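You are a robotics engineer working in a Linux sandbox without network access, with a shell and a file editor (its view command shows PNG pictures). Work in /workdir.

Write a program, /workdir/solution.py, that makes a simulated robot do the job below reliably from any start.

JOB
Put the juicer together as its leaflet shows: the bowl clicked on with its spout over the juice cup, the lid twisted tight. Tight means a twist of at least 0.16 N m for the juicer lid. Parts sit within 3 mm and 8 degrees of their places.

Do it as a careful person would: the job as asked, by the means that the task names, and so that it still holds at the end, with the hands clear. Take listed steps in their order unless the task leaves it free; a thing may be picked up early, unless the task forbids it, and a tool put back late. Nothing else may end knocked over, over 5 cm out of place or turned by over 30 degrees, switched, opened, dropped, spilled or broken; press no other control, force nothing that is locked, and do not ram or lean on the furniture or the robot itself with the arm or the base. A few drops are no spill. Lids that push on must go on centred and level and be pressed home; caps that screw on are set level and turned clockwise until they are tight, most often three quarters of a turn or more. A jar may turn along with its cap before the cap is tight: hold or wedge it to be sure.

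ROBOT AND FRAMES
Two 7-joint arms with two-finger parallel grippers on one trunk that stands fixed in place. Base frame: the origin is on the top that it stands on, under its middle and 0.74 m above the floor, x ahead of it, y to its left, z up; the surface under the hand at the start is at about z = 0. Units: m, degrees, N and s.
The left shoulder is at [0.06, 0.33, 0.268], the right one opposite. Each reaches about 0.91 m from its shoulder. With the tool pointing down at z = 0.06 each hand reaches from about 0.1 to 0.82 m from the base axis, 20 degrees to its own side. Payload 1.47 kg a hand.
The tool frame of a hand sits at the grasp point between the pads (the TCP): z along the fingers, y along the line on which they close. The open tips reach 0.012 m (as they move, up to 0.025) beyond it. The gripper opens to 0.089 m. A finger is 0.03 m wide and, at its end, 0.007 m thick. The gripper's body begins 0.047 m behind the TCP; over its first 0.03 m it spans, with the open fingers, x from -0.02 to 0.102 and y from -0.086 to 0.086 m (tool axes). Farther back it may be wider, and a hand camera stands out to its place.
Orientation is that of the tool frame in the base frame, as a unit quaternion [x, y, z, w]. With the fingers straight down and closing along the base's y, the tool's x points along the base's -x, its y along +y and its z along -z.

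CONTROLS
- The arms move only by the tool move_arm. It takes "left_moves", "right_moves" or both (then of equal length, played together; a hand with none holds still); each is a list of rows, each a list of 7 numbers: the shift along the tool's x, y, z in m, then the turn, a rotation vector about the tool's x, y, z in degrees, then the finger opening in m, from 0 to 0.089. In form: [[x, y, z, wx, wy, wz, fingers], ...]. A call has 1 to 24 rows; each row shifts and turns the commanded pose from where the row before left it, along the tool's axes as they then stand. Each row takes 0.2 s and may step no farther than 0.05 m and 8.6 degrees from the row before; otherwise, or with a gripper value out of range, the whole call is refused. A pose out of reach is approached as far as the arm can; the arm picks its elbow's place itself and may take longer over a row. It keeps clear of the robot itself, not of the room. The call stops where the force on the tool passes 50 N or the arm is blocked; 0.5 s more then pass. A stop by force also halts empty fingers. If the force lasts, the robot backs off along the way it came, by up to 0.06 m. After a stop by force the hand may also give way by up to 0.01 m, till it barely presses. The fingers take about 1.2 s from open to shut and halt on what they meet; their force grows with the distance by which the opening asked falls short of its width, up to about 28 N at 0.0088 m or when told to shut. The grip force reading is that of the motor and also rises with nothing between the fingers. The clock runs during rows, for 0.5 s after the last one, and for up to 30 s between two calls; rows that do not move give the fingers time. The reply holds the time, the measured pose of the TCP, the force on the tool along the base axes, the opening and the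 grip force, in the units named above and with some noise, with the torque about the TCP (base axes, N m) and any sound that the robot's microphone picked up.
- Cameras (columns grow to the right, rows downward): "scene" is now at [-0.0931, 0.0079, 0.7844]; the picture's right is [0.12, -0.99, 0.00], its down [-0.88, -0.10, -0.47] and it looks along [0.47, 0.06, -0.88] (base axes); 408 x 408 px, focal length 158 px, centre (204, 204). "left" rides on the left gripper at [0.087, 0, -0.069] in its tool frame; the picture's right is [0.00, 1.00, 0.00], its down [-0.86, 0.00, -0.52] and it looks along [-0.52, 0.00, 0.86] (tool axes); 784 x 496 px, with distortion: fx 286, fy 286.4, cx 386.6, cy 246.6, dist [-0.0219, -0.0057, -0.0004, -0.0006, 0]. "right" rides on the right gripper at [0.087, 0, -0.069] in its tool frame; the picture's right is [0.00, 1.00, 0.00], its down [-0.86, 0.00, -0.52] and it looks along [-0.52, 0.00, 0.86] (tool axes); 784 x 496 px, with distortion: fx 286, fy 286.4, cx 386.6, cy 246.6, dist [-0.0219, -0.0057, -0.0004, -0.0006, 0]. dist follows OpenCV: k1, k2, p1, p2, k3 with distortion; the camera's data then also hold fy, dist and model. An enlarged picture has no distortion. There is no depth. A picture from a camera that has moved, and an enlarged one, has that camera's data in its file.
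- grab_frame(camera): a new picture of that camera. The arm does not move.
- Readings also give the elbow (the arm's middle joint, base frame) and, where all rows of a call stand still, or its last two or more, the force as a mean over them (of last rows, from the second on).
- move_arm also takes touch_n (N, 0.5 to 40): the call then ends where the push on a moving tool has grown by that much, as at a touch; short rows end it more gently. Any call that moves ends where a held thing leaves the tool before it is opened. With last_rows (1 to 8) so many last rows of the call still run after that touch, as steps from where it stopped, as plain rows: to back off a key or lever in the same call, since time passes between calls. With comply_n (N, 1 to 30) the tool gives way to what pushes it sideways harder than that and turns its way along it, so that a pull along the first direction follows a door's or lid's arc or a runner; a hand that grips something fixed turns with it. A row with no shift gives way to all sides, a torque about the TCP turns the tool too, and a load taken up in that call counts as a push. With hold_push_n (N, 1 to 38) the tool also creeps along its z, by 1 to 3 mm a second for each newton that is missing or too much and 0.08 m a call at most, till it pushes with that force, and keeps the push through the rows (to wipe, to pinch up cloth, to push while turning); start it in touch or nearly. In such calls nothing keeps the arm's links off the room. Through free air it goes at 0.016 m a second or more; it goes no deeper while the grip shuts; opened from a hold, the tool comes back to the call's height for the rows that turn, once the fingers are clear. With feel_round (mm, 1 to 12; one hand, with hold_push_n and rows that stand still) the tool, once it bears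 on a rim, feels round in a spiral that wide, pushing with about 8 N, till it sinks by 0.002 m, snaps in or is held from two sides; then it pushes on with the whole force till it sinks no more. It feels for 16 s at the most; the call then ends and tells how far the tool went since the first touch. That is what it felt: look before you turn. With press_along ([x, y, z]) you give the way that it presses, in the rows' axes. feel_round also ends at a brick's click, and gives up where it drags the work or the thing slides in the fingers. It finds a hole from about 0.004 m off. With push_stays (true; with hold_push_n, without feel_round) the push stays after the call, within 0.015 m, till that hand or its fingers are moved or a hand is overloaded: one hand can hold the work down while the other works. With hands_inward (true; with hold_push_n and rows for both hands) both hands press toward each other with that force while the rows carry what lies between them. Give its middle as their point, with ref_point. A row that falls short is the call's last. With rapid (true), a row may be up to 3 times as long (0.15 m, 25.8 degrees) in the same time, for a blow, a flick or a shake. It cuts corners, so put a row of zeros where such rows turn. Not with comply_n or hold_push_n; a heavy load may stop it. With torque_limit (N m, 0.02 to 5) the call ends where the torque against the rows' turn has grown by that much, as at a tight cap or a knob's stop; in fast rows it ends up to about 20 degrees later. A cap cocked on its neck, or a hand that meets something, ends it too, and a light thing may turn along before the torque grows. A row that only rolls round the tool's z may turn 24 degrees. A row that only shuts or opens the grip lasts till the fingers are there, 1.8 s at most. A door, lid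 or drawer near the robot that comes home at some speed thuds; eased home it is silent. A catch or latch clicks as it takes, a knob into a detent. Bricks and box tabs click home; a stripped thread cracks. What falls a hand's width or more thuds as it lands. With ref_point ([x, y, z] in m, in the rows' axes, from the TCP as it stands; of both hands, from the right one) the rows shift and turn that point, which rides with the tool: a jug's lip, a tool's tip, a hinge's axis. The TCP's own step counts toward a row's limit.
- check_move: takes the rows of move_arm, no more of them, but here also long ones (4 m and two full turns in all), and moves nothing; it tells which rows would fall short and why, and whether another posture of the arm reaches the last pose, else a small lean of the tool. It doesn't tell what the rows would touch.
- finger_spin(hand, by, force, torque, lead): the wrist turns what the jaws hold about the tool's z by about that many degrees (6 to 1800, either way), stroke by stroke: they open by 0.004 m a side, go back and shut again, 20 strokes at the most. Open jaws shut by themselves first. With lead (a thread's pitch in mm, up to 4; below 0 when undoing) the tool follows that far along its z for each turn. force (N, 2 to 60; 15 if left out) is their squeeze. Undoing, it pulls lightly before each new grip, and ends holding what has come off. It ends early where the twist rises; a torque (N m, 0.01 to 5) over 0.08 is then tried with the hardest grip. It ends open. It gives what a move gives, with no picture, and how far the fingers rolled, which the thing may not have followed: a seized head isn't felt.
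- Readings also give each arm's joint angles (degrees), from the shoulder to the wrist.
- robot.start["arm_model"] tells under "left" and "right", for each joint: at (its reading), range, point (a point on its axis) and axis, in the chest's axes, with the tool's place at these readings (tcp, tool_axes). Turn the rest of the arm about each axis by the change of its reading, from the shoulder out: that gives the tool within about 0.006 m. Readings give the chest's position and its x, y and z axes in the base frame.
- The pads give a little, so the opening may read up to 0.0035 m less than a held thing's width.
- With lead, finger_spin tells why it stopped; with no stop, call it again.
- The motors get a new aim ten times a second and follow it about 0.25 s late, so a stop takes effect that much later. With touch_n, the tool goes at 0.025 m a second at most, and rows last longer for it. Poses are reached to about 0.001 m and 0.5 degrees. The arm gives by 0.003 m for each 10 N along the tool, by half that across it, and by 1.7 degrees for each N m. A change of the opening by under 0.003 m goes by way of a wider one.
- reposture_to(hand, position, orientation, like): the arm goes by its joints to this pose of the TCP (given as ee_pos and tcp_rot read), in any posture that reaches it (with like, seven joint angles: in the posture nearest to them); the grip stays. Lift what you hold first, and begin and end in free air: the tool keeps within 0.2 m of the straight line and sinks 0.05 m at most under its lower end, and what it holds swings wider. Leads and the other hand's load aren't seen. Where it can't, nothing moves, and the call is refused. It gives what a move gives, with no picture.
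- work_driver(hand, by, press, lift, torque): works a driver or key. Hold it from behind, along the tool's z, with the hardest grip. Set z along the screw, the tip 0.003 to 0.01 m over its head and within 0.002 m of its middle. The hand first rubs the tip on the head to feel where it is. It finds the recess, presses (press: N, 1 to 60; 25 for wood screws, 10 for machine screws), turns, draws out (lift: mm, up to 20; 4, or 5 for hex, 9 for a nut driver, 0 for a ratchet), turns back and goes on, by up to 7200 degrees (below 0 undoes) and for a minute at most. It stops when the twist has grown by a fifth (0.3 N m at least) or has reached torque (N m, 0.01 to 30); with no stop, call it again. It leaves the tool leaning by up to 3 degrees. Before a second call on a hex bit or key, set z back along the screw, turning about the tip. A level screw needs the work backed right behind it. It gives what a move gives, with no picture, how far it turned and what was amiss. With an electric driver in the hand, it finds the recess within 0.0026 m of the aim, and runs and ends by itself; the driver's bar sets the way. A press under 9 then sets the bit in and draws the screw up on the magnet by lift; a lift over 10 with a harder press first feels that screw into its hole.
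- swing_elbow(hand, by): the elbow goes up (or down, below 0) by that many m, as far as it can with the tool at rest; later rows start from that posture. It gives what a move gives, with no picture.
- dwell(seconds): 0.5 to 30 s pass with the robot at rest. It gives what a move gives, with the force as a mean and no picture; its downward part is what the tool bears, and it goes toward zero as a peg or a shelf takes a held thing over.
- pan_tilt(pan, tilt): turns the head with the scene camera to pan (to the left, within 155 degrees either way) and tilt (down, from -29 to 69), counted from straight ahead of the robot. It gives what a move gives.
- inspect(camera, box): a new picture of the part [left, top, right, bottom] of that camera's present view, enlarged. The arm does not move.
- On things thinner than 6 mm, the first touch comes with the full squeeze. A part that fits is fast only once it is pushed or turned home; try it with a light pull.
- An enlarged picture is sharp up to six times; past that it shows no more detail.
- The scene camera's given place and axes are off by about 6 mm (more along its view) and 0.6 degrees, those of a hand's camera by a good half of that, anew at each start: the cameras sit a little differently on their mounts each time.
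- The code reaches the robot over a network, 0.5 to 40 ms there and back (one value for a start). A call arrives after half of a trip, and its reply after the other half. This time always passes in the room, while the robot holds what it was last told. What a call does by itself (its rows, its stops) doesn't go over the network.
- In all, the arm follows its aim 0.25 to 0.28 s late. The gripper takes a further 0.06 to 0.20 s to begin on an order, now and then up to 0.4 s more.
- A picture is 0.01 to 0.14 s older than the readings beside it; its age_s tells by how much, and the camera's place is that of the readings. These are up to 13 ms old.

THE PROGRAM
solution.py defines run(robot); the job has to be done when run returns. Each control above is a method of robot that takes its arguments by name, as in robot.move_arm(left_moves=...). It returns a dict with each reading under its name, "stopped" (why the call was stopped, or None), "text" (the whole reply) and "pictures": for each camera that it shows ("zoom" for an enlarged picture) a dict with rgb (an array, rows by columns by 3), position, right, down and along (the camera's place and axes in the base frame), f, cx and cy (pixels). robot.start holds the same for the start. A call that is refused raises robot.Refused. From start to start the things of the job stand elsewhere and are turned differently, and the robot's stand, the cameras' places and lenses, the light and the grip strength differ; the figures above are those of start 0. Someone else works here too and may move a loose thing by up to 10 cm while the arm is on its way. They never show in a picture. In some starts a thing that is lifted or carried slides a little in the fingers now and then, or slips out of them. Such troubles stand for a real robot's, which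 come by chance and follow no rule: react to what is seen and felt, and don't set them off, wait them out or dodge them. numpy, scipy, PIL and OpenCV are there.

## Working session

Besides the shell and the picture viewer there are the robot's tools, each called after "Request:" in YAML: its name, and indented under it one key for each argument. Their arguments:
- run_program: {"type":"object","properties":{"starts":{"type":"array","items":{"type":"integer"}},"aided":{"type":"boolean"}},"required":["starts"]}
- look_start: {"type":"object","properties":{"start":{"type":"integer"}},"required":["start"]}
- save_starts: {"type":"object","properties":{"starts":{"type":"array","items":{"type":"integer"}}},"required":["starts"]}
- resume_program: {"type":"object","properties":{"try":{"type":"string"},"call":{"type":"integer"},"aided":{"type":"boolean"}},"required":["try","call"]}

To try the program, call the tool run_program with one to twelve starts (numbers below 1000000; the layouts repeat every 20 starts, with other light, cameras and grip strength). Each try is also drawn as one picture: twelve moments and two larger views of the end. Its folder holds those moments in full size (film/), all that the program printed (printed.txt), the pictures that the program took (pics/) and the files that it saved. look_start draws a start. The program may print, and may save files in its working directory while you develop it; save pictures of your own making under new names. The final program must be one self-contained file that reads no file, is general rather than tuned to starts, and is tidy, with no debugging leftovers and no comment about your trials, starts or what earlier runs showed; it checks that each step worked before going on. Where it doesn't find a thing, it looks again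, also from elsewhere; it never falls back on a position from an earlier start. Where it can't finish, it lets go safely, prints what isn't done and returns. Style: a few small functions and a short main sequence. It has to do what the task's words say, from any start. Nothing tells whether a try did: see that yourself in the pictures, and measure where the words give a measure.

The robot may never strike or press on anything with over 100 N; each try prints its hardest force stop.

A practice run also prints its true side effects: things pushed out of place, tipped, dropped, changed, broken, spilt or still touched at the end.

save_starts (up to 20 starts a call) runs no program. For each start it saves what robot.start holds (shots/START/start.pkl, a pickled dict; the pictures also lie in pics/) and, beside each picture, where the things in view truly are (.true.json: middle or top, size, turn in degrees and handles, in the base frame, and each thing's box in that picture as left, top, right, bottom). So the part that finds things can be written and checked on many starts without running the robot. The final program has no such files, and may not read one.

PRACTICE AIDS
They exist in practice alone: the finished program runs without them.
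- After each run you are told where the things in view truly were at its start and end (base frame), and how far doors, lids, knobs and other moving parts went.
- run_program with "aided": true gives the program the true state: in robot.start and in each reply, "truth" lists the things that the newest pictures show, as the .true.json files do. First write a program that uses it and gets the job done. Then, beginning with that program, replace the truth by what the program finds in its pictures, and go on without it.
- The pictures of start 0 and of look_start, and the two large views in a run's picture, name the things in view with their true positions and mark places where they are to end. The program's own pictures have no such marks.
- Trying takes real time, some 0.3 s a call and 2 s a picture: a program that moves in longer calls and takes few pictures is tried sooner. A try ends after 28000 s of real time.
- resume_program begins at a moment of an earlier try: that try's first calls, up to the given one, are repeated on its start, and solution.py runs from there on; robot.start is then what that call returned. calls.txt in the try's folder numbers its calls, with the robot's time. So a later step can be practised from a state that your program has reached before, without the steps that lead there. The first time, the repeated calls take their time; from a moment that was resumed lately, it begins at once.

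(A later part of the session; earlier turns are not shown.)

```bash
cd /workdir && cat src/c_vision.py src/d_find.py
```

```text
# ---------------------------------------------------------------- pictures

class View:
    """An enlarged picture with its camera, corrected for how the camera sits on its mount."""

    def __init__(self, picture, mount=np.zeros(6)):
        self.f = picture["f"]
        self.centre = np.array([picture["cx"], picture["cy"]]) - 0.5
        self.image = cv2.GaussianBlur(np.sqrt(picture["rgb"].astype("f4") / 255), (0, 0), 1.0)
        self.open = np.ones(self.image.shape[:2], "u1")
        axes = np.array([picture[name] for name in ("right", "down", "along")]).T
        self.nominal = pose_of(*picture["position"], Rotation.from_matrix(axes).as_rotvec())
        self.set_mount(mount)

    def set_mount(self, mount):
        self.camera = self.nominal @ pose_of(*mount[:3], mount[3:])
        self.eye = self.camera[:3, 3]

    def project(self, points):
        seen = (points - self.eye) @ self.camera[:3, :3]
        return self.centre + self.f * seen[..., :2] / np.maximum(seen[..., 2:], 0.01)

    def scale(self, points):
        """The length that one pixel covers at these points."""
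        return (points - self.eye) @ self.camera[:3, 2] / self.f

    def cover(self, points, margin=0.0):
        """Marks what lies within the outline of these points as hidden."""
        border = cv2.convexHull(np.clip(self.project(points), -1e4, 1e4).astype("i4"))
        cv2.fillConvexPoly(self.open, border, 0)
        cv2.polylines(self.open, [border], True, 0, 1 + int(2 * margin / max(1e-4, self.scale(points).mean())))

    def cells(self, pixels):
        """The rows and columns of the pixels, and whether they are in sight."""
        columns, rows = np.moveaxis(np.clip(pixels + 0.5, 0, np.array(self.open.shape[::-1]) - 1).astype(int), -1, 0)
        inside = (columns > 2) & (rows > 2) & (columns < self.open.shape[1] - 3) & (rows < self.open.shape[0] - 3)
        return rows, columns, inside & (self.open[rows, columns] > 0)

    @cached_property
    def tints(self):
        """For each colour of the things, how much each pixel and its neighbours look like it."""
        image = self.image ** 2 + 0.02
        warm, yellow = np.log(image[..., 0] / image[..., 1]), np.log(image[..., 1] / image[..., 2])
        dark = np.log(np.percentile(image.mean(-1), 90) / image.mean(-1))
        tints = {"green": ramp(warm, 0.05, -0.03) * ramp(yellow, 0.0, 0.08),
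                 "yellow": ramp(yellow, 0.15, 0.3) * ramp(warm - 0.22 * yellow, 0.12, 0.06) * ramp(warm, -0.05, 0.02),
                 "orange": ramp(warm, 0.3, 0.45) * ramp(yellow, 0.4, 0.7),
                 "brown": ramp(warm, 0.3, 0.45) * ramp(dark, 0.4, 0.9),
                 "dark": ramp(dark, 0.5, 1.1),
                 "white": ramp(dark, 0.7, 0.3) * ramp(yellow, 0.35, 0.2)}
        return {name: cv2.blur(cv2.dilate(tint, np.ones((3, 3))), (3, 3)) for name, tint in tints.items()}

    @cached_property
    def edge_distances(self):
        """For each of 8 directions, the distance in pixels to the nearest edge that runs that way."""
        dx, dy = (cv2.Sobel(self.image, -1, *order, scale=1000 / 8).astype("i2") for order in ((1, 0), (0, 1)))
        edges = cv2.Canny(dx, dy, 7, 14, L2gradient=True) > 0
        dx, dy = dx.astype("f4"), dy.astype("f4")
        runs = np.arctan2(-2 * (dx * dy).sum(-1), (dy * dy - dx * dx).sum(-1))
        return np.array([cv2.distanceTransform((~edges | (np.cos(runs - k * np.pi / 4) < 0.8)).astype("u1"), cv2.DIST_L2, 3)
                         for k in range(8)])

    def sample(self, pixels):
        return cv2.remap(self.image, pixels.astype("f4"), None, cv2.INTER_LINEAR, borderMode=cv2.BORDER_REPLICATE)


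def ring_points(count, radius, z, y=0.0, x=0.0):
    """Points along a level circle, each followed by its tangent."""
    angles = np.linspace(0, 2 * np.pi, max(3, int(count)), endpoint=False)
    c, s = np.cos(angles), np.sin(angles)
    return np.c_[x + radius * c, y + radius * s, z + 0 * c, -s, c, 0 * c]


def line_points(count, start, end):
    """Points along straight edges, each followed by its tangent."""
    count = max(1, int(count))
    along = (end - start)[..., None, :]
    points = start[..., None, :] + along * (np.arange(count)[:, None] + 0.5) / count
    return np.concatenate([points, 0 * points + unit(along)], -1)


def rod_edges(eyes, start, end, start_radius, end_radius):
    """The two edges that a round wall shows to each eye."""
    axis = unit(end - start)
    along = (eyes - start) @ axis[:, None]
    toward = eyes - start - along * axis
    radius = start_radius + (end_radius - start_radius) * along / np.linalg.norm(end - start)
    cosine = np.clip(radius / np.linalg.norm(toward, axis=-1, keepdims=True), -1, 1)
    for side in (1, -1):
        out = cosine * unit(toward) + side * np.sqrt(1 - cosine ** 2) * np.cross(axis, unit(toward))
        yield start + start_radius * out, end + end_radius * out


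def hidden(points, eyes, tubes):
    """Which points a part's own tubes hide from each eye; all in the part's frame."""
    (x, y, z), (dx, dy, dz) = np.moveaxis(points, -1, 0), np.moveaxis(eyes[..., None, :] - points + 1e-9, -1, 0)
    a, b, c = dx * dx + dy * dy, x * dx + y * dy, x * x + y * y
    behind = np.zeros(dx.shape, bool)
    for outer, inner, bottom, top in tubes:
        ends = np.clip([(bottom - z) / dz, (top - z) / dz], 0, 1)
        t = np.array([np.clip(-b / a, ends.min(0), ends.max(0)), *ends])
        squares = (a * t + 2 * b) * t + c
        behind |= (squares[0] < (outer - 0.0003) ** 2) & (squares.max(0) > (inner + 0.0003) ** 2) & (abs(t[1] - t[2]) > 1e-3)
    return behind


def outline(shape, eyes, spacing, count=0):
    """For each eye, a shape's edge points with their tangents, and which of them can be seen."""
    edges = [ring_points(count or max(0.024, 2 * np.pi * ring[0]) / spacing + 3, *ring) for ring in shape.rings]
    for start, end in np.reshape(shape.lines, (-1, 2, 3)):
        edges.append(line_points(np.linalg.norm(end - start) / spacing, start, end))
    for start, end, *radii in shape.rods:
        start, end = np.array([start, end])
        edges += [line_points(np.linalg.norm(end - start) / spacing, *edge) for edge in rod_edges(eyes, start, end, *radii)]
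    edges = np.concatenate([np.broadcast_to(some, eyes.shape[:-1] + some.shape[-2:]) for some in edges], -2)
    return edges, ~hidden(edges[..., :3], eyes, shape.tubes)


def match(view, shape, pose, reach):
    """Pairs the shape's edge points with edges of the picture within reach of them."""
    edges, seen = outline(shape, apply(inv(pose), view.eye[None])[0], 0.003)
    points = apply(pose, edges[:, :3])
    pixels = view.project(points)
    keep = seen & view.cells(pixels)[2]
    if keep.sum() < 10:
        return np.zeros((0, 9))
    edges, points, pixels = edges[keep], points[keep], pixels[keep]
    normals = (view.project(points + 1e-4 * edges[:, 3:] @ pose[:3, :3].T) - pixels)[:, ::-1] * [1, -1]
    normals /= np.linalg.norm(normals, axis=1, keepdims=True)
    scale = view.scale(points)
    width = max(2.0, reach / np.median(scale))
    offsets = span(np.ceil(width) + 1, 0.5)
    profiles = view.sample(pixels[:, None] + offsets[:, None] * normals[:, None])
    slopes = np.linalg.norm(profiles[:, 2:] - profiles[:, :-2], axis=-1)
    before, here, after, offsets = slopes[:, :-2], slopes[:, 1:-1], slopes[:, 2:], offsets[2:-2]
    peaks = here * (here >= after) * (here > before) * np.exp(-(offsets / width) ** 2)
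    best = np.arange(len(peaks)), peaks.argmax(1)
    shift = offsets[best[1]] + 0.25 * (before - after)[best] / np.minimum((before - 2 * here + after)[best], -1e-9)
    shift = np.where(peaks[best] > 0.004, shift, 1e3)
    return np.c_[edges[:, :3], pixels + shift[:, None] * normals, normals * scale[:, None], here[best], scale]


def pivot(pose, height):
    """A level frame at a point this far up a part's axis."""
    return pose_of(*(pose[..., :3, 3] + height * pose[..., :3, 2]).T)


def nudged(pose, change, frame):
    """The pose shifted by change[:3] and turned by change[3:6] in this frame."""
    return frame @ pose_of(*change.T[:3], change[..., 3:6]) @ inv(frame) @ pose


def misfits(view, pose, pairs):
    return ((view.project(apply(pose, pairs[:, :3])) - pairs[:, 3:5]) * pairs[:, 5:7]).sum(1)


def in_place(shape, view, pose):
    """Which of the shape's edge points have an edge of the picture right by them."""
    return abs(misfits(view, pose, match(view, shape, pose, 0.0008))) < 0.0005


def descend(residuals, x, spread, scale):
    """A few robust Gauss-Newton steps; spread is how far from zero each unknown is expected to be."""
    for _ in range(4):
        now = residuals(x)
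        slopes = np.transpose([(residuals(x + step) - now) / 1e-6 for step in 1e-6 * np.eye(len(x))])
        weighted = slopes.T / (1 + (now / scale) ** 2) / 0.001 ** 2
        x = x - np.linalg.solve(weighted @ slopes + np.diag(spread ** -2.0), weighted @ now + x / spread ** 2)
    return x


def fit(shape, view, pose, spread, frame=None):
    """Refines a pose by the edges in a view; also gives the share of the edges that were found in place."""
    change, frame = np.zeros(6), pivot(pose, shape.height) if frame is None else frame
    for reach in (0.0015, 0.0015, 0.001, 0.0008):
        pairs = match(view, shape, nudged(pose, change, frame), reach)
        change = descend(lambda x: misfits(view, nudged(pose, x, frame), pairs), change, np.array(spread), 0.3 * reach)
    pose = nudged(pose, change, frame)
    return pose, (abs(misfits(view, pose, pairs)) < 0.0005).sum() / (len(pairs) + 10)


def contrast(view, poses, dark, light):
    """For each pose, how much darker the edge points of one shape show than those of the other."""
    eyes, levels, in_sight = apply(inv(poses), view.eye[None])[:, 0], [], True
    for shape in (dark, light):
        edges, seen = outline(shape, eyes, 0.002, 48)
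        pixels = view.project(apply(poses, edges[..., :3]))
        levels.append(view.sample(pixels).mean(-1) + 0.05)
        in_sight = in_sight & seen & view.cells(pixels)[2]
    return (np.clip(np.log(levels[1] / levels[0]), -0.3, 0.3) * in_sight).sum(1) / (in_sight.sum(1) + 10)


# ---------------------------------------------------------------- finding things

TABLE = (0.29, 0.08), (0.35, 0.66)      # middle and half size of the area that is searched
SURE_SCORE, FAIR_SCORE, LEAST_SCORE, LEAST_SHARE = 0.5, 0.43, 0.35, 0.5
COARSE, FINE = (0.006, 0.002), (0.004, 0.0012)          # first and last tolerance of a search
FLAT, TUMBLED = (1, 1, 0.15, 0, 0, 1), (1,) * 6
STANDING = (0.007, 0.007, 0.002, 1e-4, 1e-4, 0.1)       # how far a thing may be off: three shifts, three turns
ASKEW = (0.007, 0.007, 0.003, 0.05, 0.05, 0.1)
GRIPPED = (0.004, 1e-4, 0.005, 0.001, 0.15, 0.001)
PINCHED = (0.004, 0.0005, 0.005, 0.025, 0.15, 0.05)
GUIDING = (0.004, 0.004, 0.001, 0.003, 0.003, 0.02)
SEATED = (0.002, 0.002, 0.003, 0.08, 0.08, 0.05)


def tint_score(shape, views, poses, occlude):
    """For each pose, the share of the shape's marks that show their colour, less where it shows all round too."""
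    points = np.vstack([ring_points(3 + 100 * ring[0], *ring)[:, :3] for _, *ring in shape.marks])
    middles = apply(poses, np.array([[0, 0, shape.height / 2]]))
    halo = ring_points(10, np.hypot(shape.height / 2, abs(points[:, :2]).max()) + 0.012, 0)[:, :3]
    shown, count = 0.0, 0.3 * len(points)
    for view in views:
        tint = view.tints[shape.marks[0][0]]
        rows, columns, seen = view.cells(view.project(middles + halo @ view.camera[:3, :3].T))
        around = (tint[rows, columns] * seen).mean(1, keepdims=True)
        rows, columns, seen = view.cells(view.project(apply(poses, points)))
        if occlude:
            seen &= ~hidden(points, apply(inv(poses), view.eye[None])[:, 0], shape.tubes)
        shown, count = shown + (tint[rows, columns] * (1 - around) * seen).sum(1), count + seen.sum(1)
    return 1.2 * shown / count


def edge_score(shape, view, poses, tolerance):
    """For each pose, the share of the shape's edges that lie near such an edge of the picture, clutter aside."""
    edges, seen = outline(shape, apply(inv(poses), view.eye[None])[:, 0], shape.height / 5)
    points = apply(poses, edges[..., :3])
    pixels = view.project(points)
    ahead = view.project(apply(poses, edges[..., :3] + 1e-4 * edges[..., 3:])) - pixels
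    runs = np.round(np.arctan2(ahead[..., 1], ahead[..., 0]) * 8 / np.pi).astype(int)
    rows, columns, inside = view.cells(pixels)
    along, across = (1 / (1 + (view.edge_distances[(runs + k) % 8, rows, columns] * view.scale(points) / tolerance) ** 2)
                     for k in (0, 4))
    seen, count = seen & inside, seen.sum(1)
    return np.maximum(0, ((along - 0.6 * across) * seen).sum(1)) / (0.55 * seen.sum(1) + 0.45 * count + 1)


def score(shape, views, poses, tolerance=0.002):
    """How well each pose explains the views: about 0.6 where a thing shows clearly."""
    edges = np.linalg.norm([edge_score(shape, view, poses, tolerance) for view in views], 3, axis=0)
    return edges * (0.1 + tint_score(shape, views, poses, True))


def jittered(shape, poses, sizes, frame=None):
    """The poses shifted and turned at random by about these six sizes, some also spun about their axis."""
    spins = RANDOM.uniform(-np.pi, np.pi, len(poses)) * RANDOM.choice([0, 0.03, 1], len(poses)) * bool(shape.rings)
    frame = pivot(poses, shape.height / 2) if frame is None else frame
    return nudged(poses, RANDOM.normal(size=(len(poses), 6)) * sizes, frame) @ spin(spins)


def leading(poses, values, count, cell):
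    """The poses of highest value, no two of them in the same cell."""
    poses = poses[np.argsort(-values)]
    _, firsts = np.unique(np.round(poses[:, :3, 3] / cell) @ [1e8, 1e4, 1], return_index=True)
    return poses[np.sort(firsts)[:count]]


def search(shape, views, poses, free, tolerances=COARSE, frame=None):
    """The best pose near the given ones, and its score; free weighs the shifts and turns that are tried."""
    if len(poses) > 5000:
        poses = leading(poses, tint_score(shape, views, poses, False), 3000, 0.008)
    for tolerance, keep in zip(np.geomspace(*tolerances, 8), (150, 90, 50, 30, 20, 12, 8, 5)):
        best = leading(poses, score(shape, views, poses, tolerance), keep, 0.5 * tolerance)
        sizes = 0.5 * tolerance * np.multiply(free, [1, 1, 1, *[2 / shape.height] * 3])
        poses = np.concatenate([best, jittered(shape, np.repeat(best, 3 + 200 // keep, 0), sizes, frame)])
    scores = score(shape, views, poses, tolerances[1])
    return poses[scores.argmax()], scores.max()


def aligned(pose, like):
    """A pose, spun about its axis to be nearest to another."""
    return pose @ spin(-yaw_of(inv(like) @ pose))


def measure(name, shape, view, expected, spread, frame=None):
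    """A part's pose in a close view, and the share of its edges in place; spread tells how it may have moved."""
    free, starts = np.minimum(1, np.divide(spread, [0.002] * 3 + [0.05] * 3)), [expected]
    for wide, tolerance in ((0.5, 0.0015), (2, 0.004)):
        seeds = jittered(shape, np.tile(expected, (1000, 1, 1)), np.multiply(spread, wide), frame)
        found, _ = search(shape, [view], seeds, free, (tolerance, 0.0008), frame)
        starts.append(found if name == BASE else aligned(found, expected))
    fits = [fit(shape, view, start, spread, frame) for start in starts]
    pose, share = max(fits, key=lambda found: found[1] + 0.02 * (found is fits[0]))
    return headed(view, pose, 25 * DEG) if name == BOWL else pose, share


def headed(view, pose, reach):
    """The bowl's pose, spun by up to this angle to where its dark spout and handle stand out best."""
    poses = pose @ spin(span(reach, 0.25 * DEG))
    within, beside = (Shape(0, [], [], [], [(*ends, radius + more, radius + more) for *ends, radius in FITTINGS])
                      for more in (-0.0015, 0.0015))
    return poses[contrast(view, poses, within, beside).argmax()]


def right_way_round(shape, view, pose):
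    """The pose, or the one with the ends swapped where that has clearly more edges in place."""
    swapped, _ = fit(shape, view, pose @ pose_of(z=shape.height) @ DOWN, ASKEW)
    votes = [np.where(in_place(shape, view, one), 1, -2.5).sum() for one in (pose, swapped)]
    return swapped if votes[1] > votes[0] + 5 else pose


def cage_is_empty(view, seat):
    """Whether the orange inside of the cage's rim shows, which the sieve would hide."""
    points = ring_points(60, 0.0445, 0.069)[:, :3]
    rows, columns, seen = view.cells(view.project(apply(seat, points)))
    seen &= ~hidden(points, apply(inv(seat), view.eye[None])[0], SHAPES[CAGE].tubes)
    return (view.tints["orange"][rows, columns] * seen).sum() > 0.72 * seen.sum()


def leaning_sieve(view, seat):
    """The sieve's pose in the cage, where its mesh stands out best from its dark bands; its foot may be off centre."""
    sieve = SHAPES[SIEVE]
    bands = replace(sieve, rods=(), rings=[(0.0415, 0.078), (0.04, 0.0715), (0.026, 0.007)])
    mesh = replace(sieve, rods=(), rings=[(0.0385, 0.078), (0.0395, 0.0665), (0.027, 0.012)])
    poses, top = np.tile(seat, (3000, 1, 1)), pivot(seat, sieve.height)
    for shift, tilt in ((0.001, 0.13), (0.0007, 0.02), (0.0004, 0.01)):
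        poses = nudged(poses, RANDOM.normal(size=(len(poses), 6)) * [shift, shift, 0, tilt, tilt, 0], top)
        poses = raised(poses, seat[2, 3] - apply(poses, hull(SIEVE))[..., 2].min(-1))
        poses = np.repeat(poses[np.argsort(-contrast(view, poses, bands, mesh))[:30]], 20, 0)
    return poses[0]


def resting(name, tilt):
    """The poses, spun about its axis, of a part that rests on the table over the origin with this tilt."""
    poses = lean(tilt) @ pose_of(z=-SHAPES[name].height / 2) @ TURNS
    return raised(poses, -apply(poses, hull(name))[..., 2].min(-1))


def strewn(stances, middle, reach, count):
    """Random poses in these stances within reach (x, y) of the middle, with any heading."""
    x, y, heading = RANDOM.uniform(-1, 1, (3, count))
    return pose_of(middle[0] + reach[0] * x, middle[1] + reach[1] * y) @ spin(np.pi * heading) @ np.resize(stances, (count, 4, 4))


def search_around(name, views, pose, tolerances):
    """The best pose and score of a thing that is about there, in about that stance."""
    shape = SHAPES[name]
    return search(shape, views, jittered(shape, np.tile(pose, (300, 1, 1)), 0.004 * np.array(FLAT)), FLAT, tolerances)


def search_table(name, views, area, tolerances):
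    """For each stance of a part, the likeliest first: its best pose in an area, and the score less a toll for being unlikely."""
    steepest = 100 * DEG if name in (CUP, BOWL, CAGE) else np.pi
    count = int(np.clip(4e5 * np.prod(area[1]), 2000, 50000))
    for tilts, toll in (([0.0], 0.0), ([SHAPES[name].lying], 0.02), ([steepest], 0.04), (np.linspace(0, steepest, 40), 0.1)):
        poses = strewn(raised(np.array([resting(name, tilt) for tilt in tilts]), 0.002), *area, count)
        pose, value = search(SHAPES[name], views, poses, TUMBLED if len(tilts) > 1 else FLAT, tolerances)
        yield pose, value - toll


def find_leaflet(views):
    x, y, heading = RANDOM.uniform(-1, 1, (3, 4000))
    return search(SHAPES[LEAFLET], views, pose_of(0.52 + 0.15 * x, 0.1 + 0.25 * y) @ spin(0.15 * heading), (1, 1, 0, 0, 0, 0.5))


def reconcile(views, poses):
    """The camera's mount and the base's pose that suit all views, in each of which the base was found."""
    shape = SHAPES[BASE]
    start = upright(poses[score(shape, views, np.array(poses), 0.004).argmax()])
    headings = yaw_of(start) + span(3 * DEG, 0.2 * DEG)
    heading = max(headings, key=lambda heading: sum(in_place(shape, view, facing(pose, heading)).sum() for view, pose in zip(views, poses)))
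    start, *poses = [facing(pose, heading) for pose in (start, *poses)]
    spread = np.array([0.02, 0.02, 1e-6, 1e-6, 1e-6, 0.1] + [0.004] * 3 + [0.4 * DEG] * 3)
    x = np.zeros(12)
    for scale in (0.004, 0.0005, 0.0003, 0.0003):
        pairs = [match(view, shape, pose, 0.001) for view, pose in zip(views, poses)]

        def residuals(x):
            for view in views:
                view.set_mount(x[6:])
            return np.concatenate([misfits(view, nudged(start, x, pivot(start, 0)), some) for view, some in zip(views, pairs)])

        x = descend(residuals, x, spread, scale)
        poses = [nudged(start, x, pivot(start, 0))] * len(views)
    return x[6:], poses[0], np.mean(abs(residuals(x)) < 0.0005)


def calibrate(views, poses):
    """Like reconcile, but finds the base anew in each view as the mount gets better known."""
    results = []
    for _ in range(3):
        results.append(reconcile(views, poses))
        mount, pose, share = max(results, key=lambda result: result[2])
        for view in views:
            view.set_mount(mount)
        poses = [measure(BASE, SHAPES[BASE], view, pose, STANDING)[0] for view in views]
    return mount, pose, share
```

```bash
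cd /workdir && cat src/dev.py src/dev2.py lg.sh sm.sh ed.py lib.sh dev.sh; W=150 bash lg.sh runs/028_start16 | head -150
```

```text
# ================= dev
import pickle, sys, time, traceback
np.set_printoptions(precision=4, suppress=True, linewidth=200)
LOG = []; META = []; TRUTH = {}
def log(*a):
    with open('log.txt', 'a') as f: print(*a, file=f)
def tpose(t):
    a = np.radians(t['yaw']); off = {BOWL: [-0.0185, 0.0235], BASE: [0, 0.0365]}.get(t['name'], [0, 0])
    return pose_of(*t['centre'][:2], t['foot_top_z'][0]) @ spin(a) @ pose_of(*off)
def fmt(T):
    return '(%.1f %.1f %.1f y%.0f t%.1f)' % (*T[:3, 3] * 1000, yaw_of(T) / DEG, tilt_of(T) / DEG)
def ftr(n):
    t = TRUTH.get(n)
    return 'T(%.1f %.1f %.0f y%.0f t%s)' % (*tpose(t)[:3, 3] * 1000, t['yaw'], t['tilt']) if t else 'T?'
def stack():
    return [f.name for f in traceback.extract_stack() if f.filename == __file__ or 'solution' in f.filename]
class Proxy:
    def __init__(s, r):
        s.r = r; s.start = r.start; s.Refused = r.Refused; s.n = 0; s.last = r.start; s.upd(r.start)
    def upd(s, r):
        for t in r.get('truth') or []:
            if 'yaw' in t:
                o = TRUTH.get(t['name'])
                if o and t['name'] != CTX.get('load') and np.linalg.norm(np.subtract(o['centre'], t['centre'])) > .004 and t['name'] not in CTX.get('mounted', []): log('  MOVED', t['name'], o['centre'], t['centre'], t['tilt'])
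                TRUTH[t['name']] = t
    def __getattr__(s, name):
        def call(**k):
            r = getattr(s.r, name)(**k); s.n += 1; s.upd(r)
            st = '>'.join(x for x in stack() if x not in ('run', 'call', 'stack', 'move', 'mount', '<lambda>', 'real_run', 'wrapped', '<genexpr>', 'deliver', 'attempt', 'get_bearings', 'send'))
            if name in ('move_arm', 'swing_elbow', 'reposture_to'):
                s.last = r
                h = k.get('hand') or ('left' if 'left_moves' in k else 'right')
                T = pose_of(*r[h + '_ee_pos'], Rotation.from_quat(r[h + '_tcp_rot']).as_rotvec())
                J = r[h + '_joint angles']
                log(s.n, '%.0fs' % r['time_s'], h[0], st, fmt(T @ DOWN), 'F', r[h + '_force'], 'Tz', r[h + '_wrist_torque'][2], 'w%.1f' % (r[h + '_grip_width'] * 1000),
                    'J', *np.round(J).astype(int), 'Ez%.2f' % r[h + '_elbow'][2], ('STOP ' + r['stopped'][14:110]) if r['stopped'] else '', ('HEARD %s' % r['heard']) if r.get('heard') else '')
            elif name == 'inspect':
                h = k['camera']; m = dict(n=s.n, stack=st, cam=h, box=k['box'], truth=dict(TRUTH), pic={a: b for a, b in r['pictures']['zoom'].items() if a != 'rgb'}, **CTX)
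                if h != 'scene': m.update(tcp=s.last[h + '_ee_pos'], rot=s.last[h + '_tcp_rot'], w=s.last[h + '_grip_width'])
                META.append(m); pickle.dump(META, open('meta.pkl', 'wb'))
                if r.get('heard'): log(s.n, 'HEARD', r['heard'])
            return r
        return call
CTX = {}
real_run = run
def run(robot):
    try:
        p = Proxy(robot); real_run(p); p.grab_frame(camera='scene'); p.grab_frame(camera='left'); p.grab_frame(camera='right')
        if BASE in TRUTH:
            B = tpose(TRUTH[BASE]); o = []
            for n in STEPS:
                t = TRUTH[n]; d = (tpose(t)[:3, 3] - (B @ pose_of(*STEPS[n].seat))[:3, 3]) * 1000
                o.append('%s %.1f/%.0f t%d%s' % (n[-4:], np.hypot(*d[:2]), d[2], t['tilt'], ' dy%.0f' % (wrap((t['yaw'] - TRUTH[BASE]['yaw']) * DEG) / DEG) if n == BOWL else ''))
            log('END', *o)
    except Exception: log(traceback.format_exc()); print(traceback.format_exc()[-600:])
def wrapm(cls, name, after):
    real = getattr(cls, name) if cls else globals()[name]
    def wrapped(*a, **k):
        t = time.process_time(); SH.clear()
        try: r = real(*a, **k)
        except (Mishap, Trouble) as e:
            log('  FAIL', name, e, SH); raise
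        after(r, *a); 
        if time.process_time() - t > 8: log('  SLOW', name, '%.0fs' % (time.process_time() - t))
        return r
    wrapped.__name__ = name
    if cls: setattr(cls, name, wrapped)
    else: globals()[name] = wrapped
SH = []
real_fit = fit
def fit(*a, **k):
    r = real_fit(*a, **k); SH.append(round(float(r[1]), 2)); return r
def err(n, T):
    t = TRUTH.get(n)
    if not t: return 'T?'
    if n == LEAFLET: return 'd %.0f' % (1000 * np.linalg.norm(T[:2, 3] - t['centre'][:2]))
    if n in (BASE, BOWL): d = T[:3, 3] - tpose(t)[:3, 3]
    else: d = (T @ pose_of(z=SHAPES[n].height / 2))[:3, 3] - t['centre']
    return 'd(%.1f %.1f %.1f)%s%s Tt%s' % (*d * 1000, ' dy%.1f' % (wrap(yaw_of(T) - t['yaw'] * DEG) / DEG) if n in (BASE, BOWL) else '', ' !!' if np.linalg.norm(d) > .003 else '', t['tilt'])
def ctx(name, get):
    real = getattr(Scene, name)
    def wrapped(s, arm, *a):
        n = get(s, arm, *a); CTX.update(name=n, mount=arm.mount.copy(), things=dict(s.things), mounted=list(s.mounted), grip=arm.grip, site=arm.site and vars(arm.site))
        return real(s, arm, *a)
    setattr(Scene, name, wrapped)
ctx('size_up', lambda s, arm, h: s.guide); ctx('sight', lambda s, arm, n: n); ctx('see_load', lambda s, arm, *a: arm.load); ctx('see_on_juicer', lambda s, arm, n: n)
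real_cand = Scene.candidates
def candidates(s, n, v, reach):
    for r in real_cand(s, n, v, reach):
        if not (reach == 0 and r[1] > SURE_SCORE): log('  FIND', n, reach, '%.2f' % r[1], fmt(r[0]), err(n, r[0]))
        CTX.update(name=n, mounts=[a.mount.copy() for a in s.arms], things=dict(s.things), recognised=list(s.recognised), cand=r[0])
        yield r
Scene.candidates = candidates
wrapm(Scene, 'examine', lambda r, s, n, p, st: log('    EXAM', n, '%.2f' % r[1], fmt(r[0]), err(n, r[0])))
wrapm(Scene, 'sight', lambda r, s, arm, n: log('  SIGHT', n, fmt(r[1]), err(n, r[1]), SH[:7]))
wrapm(Scene, 'calibrate', lambda r, s, arm: log('  CAL', arm.side, (arm.mount * [1e3, 1e3, 1e3, 57, 57, 57]).round(2), err(BASE, s.things[BASE])))
wrapm(Scene, 'see_load', lambda r, s, arm, *o: log('  LOAD', arm.load, fmt(arm.load_pose), err(arm.load, arm.load_pose), SH, 'slid %.1f' % (1000 * gap(arm.load_pose, arm.pose @ inv(CTX['grip'])))))
wrapm(Scene, 'see_juicer', lambda r, s, v: log('  JUICER', r, err(BASE, s.things[BASE]), SH))
wrapm(Scene, 'see_on_juicer', lambda r, s, arm, n: log('  ON', n, r is not None and (fmt(inv(s.seat(n)) @ r), err(n, r), bool(is_seated(s, n, r))), SH))
wrapm(None, 'plan', lambda r, s, n, f: CTX.update(load=n) or log('PLAN', n, r[0].side, STEPS[n].sites.index(r[1]), fmt(s.things[n]), 'lean %.0f' % (tilt_of(r[2] @ DOWN) / DEG)))
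real_print = print
def print(*a, **k):
    if not k: log('PRINT', *a)
    real_print(*a, **k)
sed -E 's/ J [-0-9 ]+Ez[0-9.]+//; s/STOP +[0-9]* \((left|right) hand\): the force on the tool changed.* (HEARD.*)/TOUCH \2/; s/STOP +[0-9]* \((left|right) hand\): the force on the tool changed.*/TOUCH/; s/juicer |juicing |wiper |juice //g' $1/log.txt | cut -c1-${W:-190}
for d in "$@"; do echo "== $d"; W=${W:-150} bash lg.sh $d | grep -E "PRINT|FAIL|MOVED|HEARD pop|HEARD thud|STOP|END|Error|SLOW|(LOAD|ON|CAL|JUICER).*!!|JUICER False|FIND.*t[0-9][0-9]|FIND.* 0\.17 |PLAN.* [12] \(|ON .*False" | grep -vE "is in place|held thing le" | head -${N:-30}; done
D='src/d_find.py'; A='src/e_arm.py'; J='src/f_job.py'; B='src/b_parts.py'; C='src/c_vision.py'; G='src/a_geom.py'; Z='src/z_main.py'
def sub(path, old, new, count=1):
    s=open(path).read()
    assert s.count(old)>=1,(path,old)
    open(path,'w').write(s.replace(old,new,count))
def between(path, start, end, new):
    s=open(path).read(); i=s.index(start); j=s.index(end,i) if end else len(s)
    open(path,'w').write(s[:i]+new+s[j:])
cat src/a_geom.py src/b_parts.py src/c_vision.py src/d_find.py src/e_arm.py src/f_job.py src/z_main.py > core.py
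bash lib.sh; cat core.py src/dev.py src/dev2.py > solution.py
1 1s l  (406.2 220.4 400.0 y0 t0.1) F [0.1, 0.8, 0.2] Tz -0.01 w88.7  
2 2s r  (456.1 -78.8 400.1 y0 t0.0) F [0.1, 0.5, -0.1] Tz -0.02 w88.9  
4 8s l survey>overview>park>travel (428.4 440.5 419.0 y166 t7.4) F [-0.6, 0.1, 0.3] Tz -0.01 w88.7  
5 9s l survey>overview>park>travel (430.3 459.7 420.8 y180 t7.9) F [0.5, 0.0, -0.3] Tz -0.01 w88.7  
6 10s l survey>overview>park>travel>lift_elbow (430.3 460.0 420.5 y180 t7.9) F [-0.6, 0.2, -0.2] Tz -0.01 w88.7  
7 15s r survey>overview>park>travel (432.1 -283.8 418.1 y-166 t7.4) F [-0.5, 0.3, 0.0] Tz -0.01 w88.9  
8 16s r survey>overview>park>travel (430.4 -299.7 420.1 y180 t8.0) F [0.7, -0.5, -0.2] Tz 0.02 w88.9  
  FIND leaflet None 0.60 (554.3 107.1 0.0 y1 t0.0) d 11
  FIND base None 0.81 (334.5 88.3 -0.2 y-117 t0.0) d(-1.0 2.9 -0.2) dy-0.3 !! Tt0
    EXAM base 0.76 (333.3 86.1 -1.9 y-119 t0.0) d(-2.2 0.6 -1.9) dy-1.8 Tt0
  FIND lid None 0.87 (395.5 402.6 3.2 y-106 t0.0) d(0.5 4.6 -0.8) !! Tt0
    EXAM lid 0.87 (393.1 399.5 2.4 y155 t0.0) d(-1.9 1.5 -1.6) Tt0
  FIND cage None 0.60 (452.2 551.8 3.3 y102 t0.0) d(-1.8 1.8 -0.7) Tt0
    EXAM cage 0.75 (452.3 551.6 1.8 y150 t0.0) d(-1.7 1.6 -2.2) !! Tt0
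  FIND cup None 0.88 (569.1 386.7 1.8 y59 t0.0) d(-1.9 1.7 1.8) !! Tt0
    EXAM cup 0.73 (569.1 386.5 1.1 y-23 t0.0) d(-1.9 1.5 1.1) Tt0
  FIND auger None 0.78 (581.9 -225.3 1.4 y-150 t0.0) d(4.9 -1.3 1.4) !! Tt0
    EXAM auger 0.63 (581.5 -226.1 2.7 y-45 t0.0) d(4.5 -2.1 2.7) !! Tt0
  FIND bowl None 0.72 (316.9 -192.6 1.3 y-168 t0.0) d(9.3 1.9 -2.7) dy0.7 !! Tt0
    EXAM bowl 0.74 (310.5 -195.3 0.9 y-168 t0.0) d(2.9 -0.8 -3.1) dy1.0 !! Tt0
  FIND sieve None 0.77 (284.8 -338.0 4.2 y-154 t0.0) d(4.8 -2.0 0.2) !! Tt0
    EXAM sieve 0.61 (283.7 -338.1 3.0 y37 t0.0) d(3.7 -2.1 -1.0) !! Tt0
  FIND pusher None 0.49 (247.2 562.9 -1.2 y-41 t0.0) d(-3.8 2.9 -5.2) !! Tt0
    EXAM pusher 0.61 (248.1 562.2 0.0 y-39 t0.0) d(-2.9 2.2 -4.0) !! Tt0
28 50s l measure_base>calibrate>travel (289.0 141.4 288.6 y38 t0.2) F [-1.0, 0.2, 0.5] Tz -0.02 w88.7  
  SIGHT base (337.2 84.6 -1.0 y-117 t0.0) d(1.7 -0.8 -1.0) dy-0.1 Tt0 [0.48, 0.88, 0.88, 0.87]
30 54s l measure_base>calibrate>travel (373.4 94.8 210.3 y103 t0.5) F [0.5, 0.1, 0.5] Tz -0.03 w88.7  
  SIGHT base (336.4 86.9 -1.5 y-125 t0.0) d(0.9 1.5 -1.5) dy-7.9 Tt0 [0.56, 0.89, 0.88, 0.9]
32 57s l measure_base>calibrate>travel (344.2 165.2 290.1 y173 t0.4) F [-0.7, 0.3, 0.5] Tz -0.01 w88.7  
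  SIGHT base (333.6 86.6 -1.3 y-117 t0.0) d(-1.9 1.2 -1.3) dy-0.2 Tt0 [0.77, 0.91, 0.83, 0.88]
34 60s l measure_base>calibrate>travel (366.1 65.5 210.8 y-121 t0.3) F [-0.3, 0.3, 0.9] Tz -0.04 w88.7  
  SIGHT base (333.1 84.3 -1.2 y-117 t0.0) d(-2.4 -1.1 -1.2) dy-0.3 Tt0 [0.7, 0.86, 0.92, 0.93]
  CAL left [ 1.37 -0.91 -2.   -0.05  0.07 -0.12] d(-0.3 -0.6 0.0) dy-0.0 Tt0
  SLOW calibrate 10s
36 71s l measure_base>calibrate>make_way>park>travel (430.1 460.4 418.0 y180 t8.1) F [-0.3, -0.3, -0.3] Tz -0.03 w88.7  
37 72s l measure_base>calibrate>make_way>park>travel>lift_elbow (430.1 459.6 417.8 y180 t8.1) F [0.5, 0.2, 0.0] Tz 0.01 w88.7  
38 74s r measure_base>calibrate>travel (286.1 33.8 288.6 y136 t0.2) F [-0.1, 0.5, -0.3] Tz -0.01 w88.9  
  SIGHT base (337.8 80.5 2.7 y-117 t0.0) d(2.2 -4.9 2.7) dy0.2 !! Tt0 [0.5, 0.92, 0.92, 0.82]
40 78s r measure_base>calibrate>travel (320.2 122.2 209.5 y-159 t0.2) F [0.2, -0.3, 0.3] Tz -0.02 w88.9  
  SIGHT base (339.4 85.0 2.9 y-117 t0.0) d(3.9 -0.4 2.9) dy-0.4 !! Tt0 [0.53, 0.94, 0.87, 0.89]
42 81s r measure_base>calibrate>travel (255.2 82.3 290.0 y-89 t0.4) F [-0.7, -0.9, -0.7] Tz 0.03 w88.9  
  SIGHT base (335.8 88.7 3.1 y-117 t0.0) d(0.2 3.2 3.1) dy-0.3 !! Tt0 [0.51, 0.9, 0.73, 0.89]
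44 84s r measure_base>calibrate>travel (351.5 121.5 209.7 y-24 t0.3) F [-0.3, 0.2, 0.1] Tz -0.01 w88.9  
45 85s r measure_base>calibrate>travel>lift_elbow (351.9 121.0 209.9 y-24 t0.2) F [0.1, -0.4, 0.4] Tz -0.01 w88.9  
  SIGHT base (331.8 87.0 3.1 y-117 t0.0) d(-3.7 1.6 3.1) dy-0.0 !! Tt0 [0.55, 0.92, 0.92, 0.91]
  CAL right [-0.97  0.89  4.3  -0.3   0.02 -0.05] d(-0.3 -1.1 0.0) dy-0.0 Tt0
  SLOW calibrate 10s
47 99s r plan>make_way>park>travel (430.6 -300.7 421.3 y180 t7.9) F [0.3, 0.1, 0.4] Tz 0.04 w88.9  
PLAN cup left 0 (569.1 386.5 1.1 y-23 t0.0) lean 10
49 103s l pick>travel (559.2 398.1 148.7 y-53 t10.2) F [0.4, 0.7, 0.3] Tz 0.0 w77.8  
50 104s l pick>travel (559.1 398.3 134.1 y-53 t10.2) F [1.3, 0.8, -0.6] Tz 0.03 w77.8  
  SIGHT cup (571.4 384.8 0.1 y-23 t0.0) d(0.4 -0.2 0.1) Tt0 [0.94, 0.94, 0.94, 0.94, 0.88]
52 105s l pick (562.0 396.7 133.3 y-53 t9.9) F [0.8, -0.4, 0.0] Tz 0.03 w77.8  
53 107s l pick (565.6 393.4 98.9 y-53 t9.9) F [-0.3, -0.2, 0.2] Tz -0.01 w77.8  
54 109s l pick (569.6 388.6 64.6 y-53 t9.9) F [0.3, -0.6, 0.9] Tz -0.01 w77.8  
55 111s l pick>fingers (569.1 388.5 64.9 y-53 t10.0) F [0.3, -0.1, 0.1] Tz 0.0 w53.4  
56 112s l  (569.4 388.4 85.4 y-53 t10.0) F [0.2, 0.0, -0.2] Tz 0.02 w53.4  
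57 113s l lower>size_up>travel (570.5 389.5 92.6 y-53 t10.0) F [0.3, 0.4, -0.9] Tz 0.01 w53.4  
58 118s l lower>size_up>travel (354.4 245.0 92.2 y161 t10.0) F [0.4, -0.4, -0.8] Tz 0.01 w52.5  
59 123s l lower>size_up>travel (383.9 -2.6 226.4 y10 t10.1) F [-0.6, -0.8, -0.4] Tz 0.01 w52.5  
60 124s l lower>size_up>travel (381.6 -13.2 225.4 y3 t10.0) F [0.6, 0.2, 0.3] Tz -0.02 w52.5  
  JUICER True d(-0.2 -0.9 0.0) dy-0.0 Tt0 [0.88, 0.91, 0.86]
62 128s l lower>travel (243.0 128.9 196.3 y3 t10.0) F [0.4, 0.0, -1.9] Tz 0.01 w52.5  
63 129s l lower>travel (241.4 129.1 108.0 y3 t10.0) F [-0.3, 0.3, 0.0] Tz -0.01 w52.5  
  LOAD cup (246.0 129.2 39.2 y33 t0.8) d(0.5 0.3 -0.8) Tt1 [0.6, 0.92, 0.92] slid 4.8
65 130s l lower (242.1 129.4 90.1 y3 t9.3) F [-0.4, -0.3, -1.1] Tz 0.0 w52.5  
  LOAD cup (245.5 129.4 21.3 y33 t0.2) d(0.5 -0.5 0.3) Tt0 [0.93, 0.93, 0.65] slid 0.3
67 132s l lower (242.8 130.1 86.7 y3 t9.2) F [0.6, 0.1, -0.5] Tz 0.0 w52.5  
68 133s l lower (243.8 129.7 80.2 y3 t9.3) F [-0.3, -0.3, -0.4] Tz 0.0 w52.5  
69 134s l lower (243.3 129.7 77.4 y3 t9.3) F [0.7, 0.9, 0.4] Tz 0.0 w52.5 TOUCH
70 136s l let_go>fingers (243.3 129.7 77.3 y3 t9.3) F [-0.2, 0.0, -0.1] Tz 0.01 w58.7  
71 137s l let_go>fingers (243.3 129.7 77.3 y3 t9.3) F [0.3, 0.2, 0.5] Tz -0.01 w68.6  
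72 138s l let_go (232.7 131.3 136.7 y3 t9.4) F [0.6, -0.3, 0.4] Tz 0.04 w68.6  
  ON cup ('(0.1 0.2 -0.6 y0 t0.0)', 'd(0.4 -0.2 -0.6) Tt0', True) [0.93, 0.93, 0.93]
PRINT the cup is in place
74 139s l plan>make_way>park>travel (232.5 132.5 150.5 y3 t9.3) F [-0.4, -0.9, 0.0] Tz 0.0 w68.6  
75 144s l plan>make_way>park>travel (413.8 429.2 396.9 y167 t6.3) F [-0.1, 1.2, 0.4] Tz -0.01 w68.6  
76 146s l plan>make_way>park>travel (429.5 459.1 418.8 y180 t8.1) F [0.2, -0.6, -0.7] Tz -0.01 w68.6  
PLAN bowl right 0 (310.5 -195.3 0.9 y-168 t0.0) lean 0
78 148s r pick>travel (274.3 -158.1 156.9 y-138 t0.3) F [0.1, -0.2, -0.2] Tz 0.0 w30.2  
79 149s r pick>travel>lift_elbow (274.3 -158.5 157.9 y-138 t0.3) F [-0.6, 0.0, 0.3] Tz -0.02 w30.2  
  SIGHT bowl (308.1 -195.7 3.2 y-169 t0.0) d(0.5 -1.2 -0.8) dy-0.1 Tt0 [0.63, 0.87, 0.86, 0.87, 0.87, 0.87, 0.86]
81 151s r pick (274.4 -158.3 159.3 y-139 t0.3) F [-0.3, 0.3, 0.1] Tz -0.02 w30.2  
82 153s r pick (275.8 -157.9 122.9 y-139 t0.2) F [-0.6, 0.1, 0.4] Tz 0.02 w30.2  
83 155s r pick (275.7 -157.9 87.7 y-139 t0.2) F [-0.2, 0.8, -0.6] Tz 0.0 w30.2  
84 156s r pick>fingers (276.1 -157.8 87.7 y-139 t0.2) F [0.8, 0.2, 0.1] Tz -0.05 w4.9  
85 157s r  (276.1 -157.8 107.0 y-139 t0.3) F [-0.8, 0.2, -1.6] Tz 0.0 w4.9  
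86 158s r lower>size_up>travel (275.7 -157.8 112.0 y-139 t0.3) F [-0.2, -0.3, -1.7] Tz 0.01 w4.9  
87 161s r lower>size_up>travel (386.5 42.0 245.6 y-87 t0.3) F [0.1, 0.2, -2.0] Tz 0.05 w4.9  
  JUICER True d(-0.4 -1.1 0.0) dy-0.0 Tt0 [0.84, 0.85, 0.83]
89 164s r lower>travel (285.1 81.5 245.7 y-87 t0.0) F [0.3, 0.1, -2.5] Tz -0.02 w4.9  
  LOAD bowl (334.7 83.3 160.9 y-115 t0.1) d(1.4 -1.0 -1.1) dy1.0 Tt0 [0.85, 0.86, 0.9] slid 1.4
91 166s r lower (286.4 84.2 223.8 y-89 t0.1) F [-0.2, 0.1, -1.3] Tz 0.03 w4.9  
  LOAD bowl (335.7 84.3 139.2 y-117 t0.2) d(1.4 -1.5 -0.8) dy0.2 Tt0 [0.83, 0.84, 0.83] slid 0.4
93 167s r lower (286.0 82.8 220.3 y-89 t0.1) F [0.0, 0.4, -0.3] Tz 0.0 w4.9  
94 169s r lower (285.4 83.8 208.8 y-89 t0.3) F [-0.2, -0.2, -1.2] Tz 0.0 w4.9  
95 172s r lower (285.9 84.9 185.8 y-89 t0.2) F [-0.1, -1.5, -1.8] Tz -0.05 w4.9  
96 173s r press (285.8 84.3 184.0 y-89 t0.2) F [-1.5, -1.5, 1.7] Tz -0.07 w4.9  HEARD snap
97 175s r let_go>fingers (285.8 84.4 184.0 y-89 t0.2) F [-0.4, -0.7, 0.3] Tz 0.02 w10.9  
98 176s r let_go>fingers (285.8 84.3 184.0 y-89 t0.2) F [-0.5, 0.2, 0.5] Tz 0.02 w22.0  
99 177s r let_go (286.3 83.9 242.5 y-89 t0.2) F [0.1, -0.2, -0.9] Tz 0.01 w22.0  
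  ON bowl ('(0.3 0.6 -0.8 y-1 t0.3)', 'd(1.0 -1.5 -0.8) dy0.0 Tt0', True) [0.84, 0.83, 0.84]
PRINT the bowl is in place
101 181s r plan>make_way>park>travel (432.5 -298.8 418.0 y-180 t7.8) F [0.2, -0.2, -0.6] Tz 0.03 w22.0  
PLAN cage left 0 (452.3 551.6 1.8 y150 t0.0) lean 0
103 183s l pick>travel (451.0 507.6 159.9 y-180 t0.0) F [-1.1, 0.2, 1.0] Tz -0.05 w30.9  
  SIGHT cage (453.5 550.2 3.9 y150 t0.0) d(-0.5 0.2 -0.1) Tt0 [0.89, 0.88, 0.88, 0.88, 0.55]
105 184s l pick (452.5 504.0 160.7 y180 t0.0) F [-0.3, 0.3, 0.0] Tz -0.01 w30.9  
106 186s l pick (454.9 503.4 124.1 y180 t0.0) F [0.1, -0.1, -0.3] Tz -0.04 w30.9  
107 188s l pick (453.6 502.6 88.8 y180 t0.1) F [-0.9, -0.2, -0.7] Tz -0.03 w30.9  
108 190s l pick>fingers (454.5 502.9 89.8 y180 t0.2) F [0.3, 0.4, -0.5] Tz 0.02 w5.8  
109 190s l  (454.9 502.7 110.0 y180 t0.1) F [0.7, 0.5, 0.5] Tz 0.0 w5.8  
110 196s l lower>size_up>travel (377.3 139.5 299.2 y102 t0.1) F [0.1, 0.2, -0.5] Tz 0.0 w5.8  
  JUICER True d(-0.6 -0.4 0.0) dy-1.0 Tt0 [0.75, 0.76, 0.77]
112 198s l lower>travel (289.1 75.4 301.4 y102 t0.2) F [-1.2, 0.5, -0.5] Tz -0.01 w5.8  
  LOAD cage (333.7 85.0 215.3 y72 t0.4) d(0.4 -0.1 -0.7) Tt0 [0.73, 0.76, 0.75] slid 0.8
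114 200s l lower (290.2 75.7 279.0 y102 t0.4) F [-0.1, 0.2, -0.2] Tz -0.03 w5.8  
  LOAD cage (333.9 85.1 192.5 y72 t0.1) d(-0.0 0.0 -0.5) Tt0 [0.77, 0.76, 0.77] slid 0.1
116 201s l lower (290.3 75.8 276.0 y102 t0.4) F [0.2, 0.2, -0.3] Tz -0.02 w5.8  
117 204s l lower (290.4 75.6 264.2 y102 t0.4) F [0.6, -0.5, 0.0] Tz -0.02 w5.8  
118 208s l lower (290.1 75.3 209.9 y102 t0.3) F [0.4, 0.3, 0.1] Tz -0.02 w5.8 TOUCH
119 209s l let_go>fingers (290.1 75.3 209.8 y102 t0.3) F [-0.1, 1.0, -0.1] Tz 0.0 w12.0  
120 210s l let_go>fingers (290.1 75.3 209.7 y102 t0.3) F [0.1, 0.5, -0.6] Tz -0.01 w21.9  
121 211s l let_go (290.5 75.3 268.8 y102 t0.3) F [0.0, 0.3, -0.1] Tz 0.01 w21.9  
  JUICER True d(-0.2 -0.2 0.0) dy-1.0 Tt0 [0.77, 0.77, 0.78]
  ON cage ('(-0.2 0.6 -0.0 y-0 t0.2)', 'd(-0.1 0.3 -0.0) Tt0', True) [0.77, 0.77, 0.78, 0.84, 0.81, 0.57]
PRINT the cage is in place
123 216s l plan>make_way>park>travel (427.2 457.8 418.6 y-180 t8.1) F [0.0, 0.0, -1.0] Tz -0.07 w21.9  
PLAN sieve right 0 (283.7 -338.1 3.0 y37 t0.0) lean 0
125 218s r pick>travel (265.1 -302.4 160.8 y-153 t0.0) F [-0.2, -0.7, -0.4] Tz -0.01 w31.0  
  SIGHT sieve (280.1 -336.6 3.7 y37 t0.0) d(0.1 -0.6 -0.3) Tt0 [0.59, 0.95, 0.95, 0.95]
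127 220s r pick (261.1 -300.3 162.2 y-153 t0.1) F [0.7, 0.4, 0.4] Tz 0.02 w31.0  
128 222s r pick (260.8 -300.2 128.1 y-153 t0.2) F [-0.3, 1.0, -0.7] Tz -0.03 w31.0  
129 223s r pick (262.7 -299.5 93.9 y-153 t0.3) F [0.3, 0.2, 1.2] Tz -0.02 w31.0  
130 225s r pick>fingers (262.6 -299.5 93.6 y-153 t0.3) F [-0.3, 0.6, 0.2] Tz -0.03 w6.0  
131 226s r  (262.4 -299.5 114.0 y-153 t0.2) F [0.0, -0.5, -1.1] Tz -0.01 w6.0  
132 231s r lower>size_up>travel (386.5 31.9 304.4 y-98 t0.3) F [-0.3, -0.3, -0.5] Tz 0.02 w6.0  
  JUICER True d(-0.6 -1.4 0.0) dy-1.0 Tt0 [0.61, 0.67, 0.71]
134 234s r lower>travel (292.9 90.0 305.9 y-98 t0.3) F [-0.2, 0.7, -0.8] Tz 0.02 w6.0  
  LOAD sieve (332.9 83.0 216.0 y92 t0.6) d(-0.2 -0.6 -1.0) Tt1 [0.79, 0.83, 0.86] slid 1.4
136 236s r lower (294.7 91.0 283.2 y-98 t0.3) F [0.5, 0.1, 0.0] Tz 0.02 w6.0  
  LOAD sieve (334.6 84.8 192.9 y92 t0.0) d(0.6 -0.2 -0.1) Tt0 [0.84, 0.84, 0.85] slid 0.2
138 238s r lower (294.5 91.0 279.8 y-98 t0.3) F [-0.5, -0.5, 0.1] Tz -0.02 w6.0  
139 240s r lower (294.3 91.1 267.9 y-98 t0.3) F [-0.3, 0.2, -0.6] Tz 0.01 w6.0  
140 245s r lower (294.0 91.2 209.8 y-98 t0.5) F [-1.1, -0.7, 0.1] Tz -0.05 w6.0 TOUCH
141 246s r let_go>fingers (294.0 91.7 210.1 y-98 t0.5) F [-1.0, 0.4, -0.6] Tz 0.02 w12.1  
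142 247s r let_go>fingers (294.0 91.7 210.0 y-98 t0.5) F [-0.2, -0.1, -0.7] Tz -0.02 w22.0  
143 248s r let_go (294.0 91.6 268.8 y-98 t0.5) F [-0.2, -0.3, 0.0] Tz 0.0 w22.0  
  JUICER True d(-0.2 -1.4 0.0) dy-1.0 Tt0 [0.78, 0.78, 0.76]
  ON sieve False [0.78, 0.78, 0.76, 0.7, 0.68, 0.66]
```

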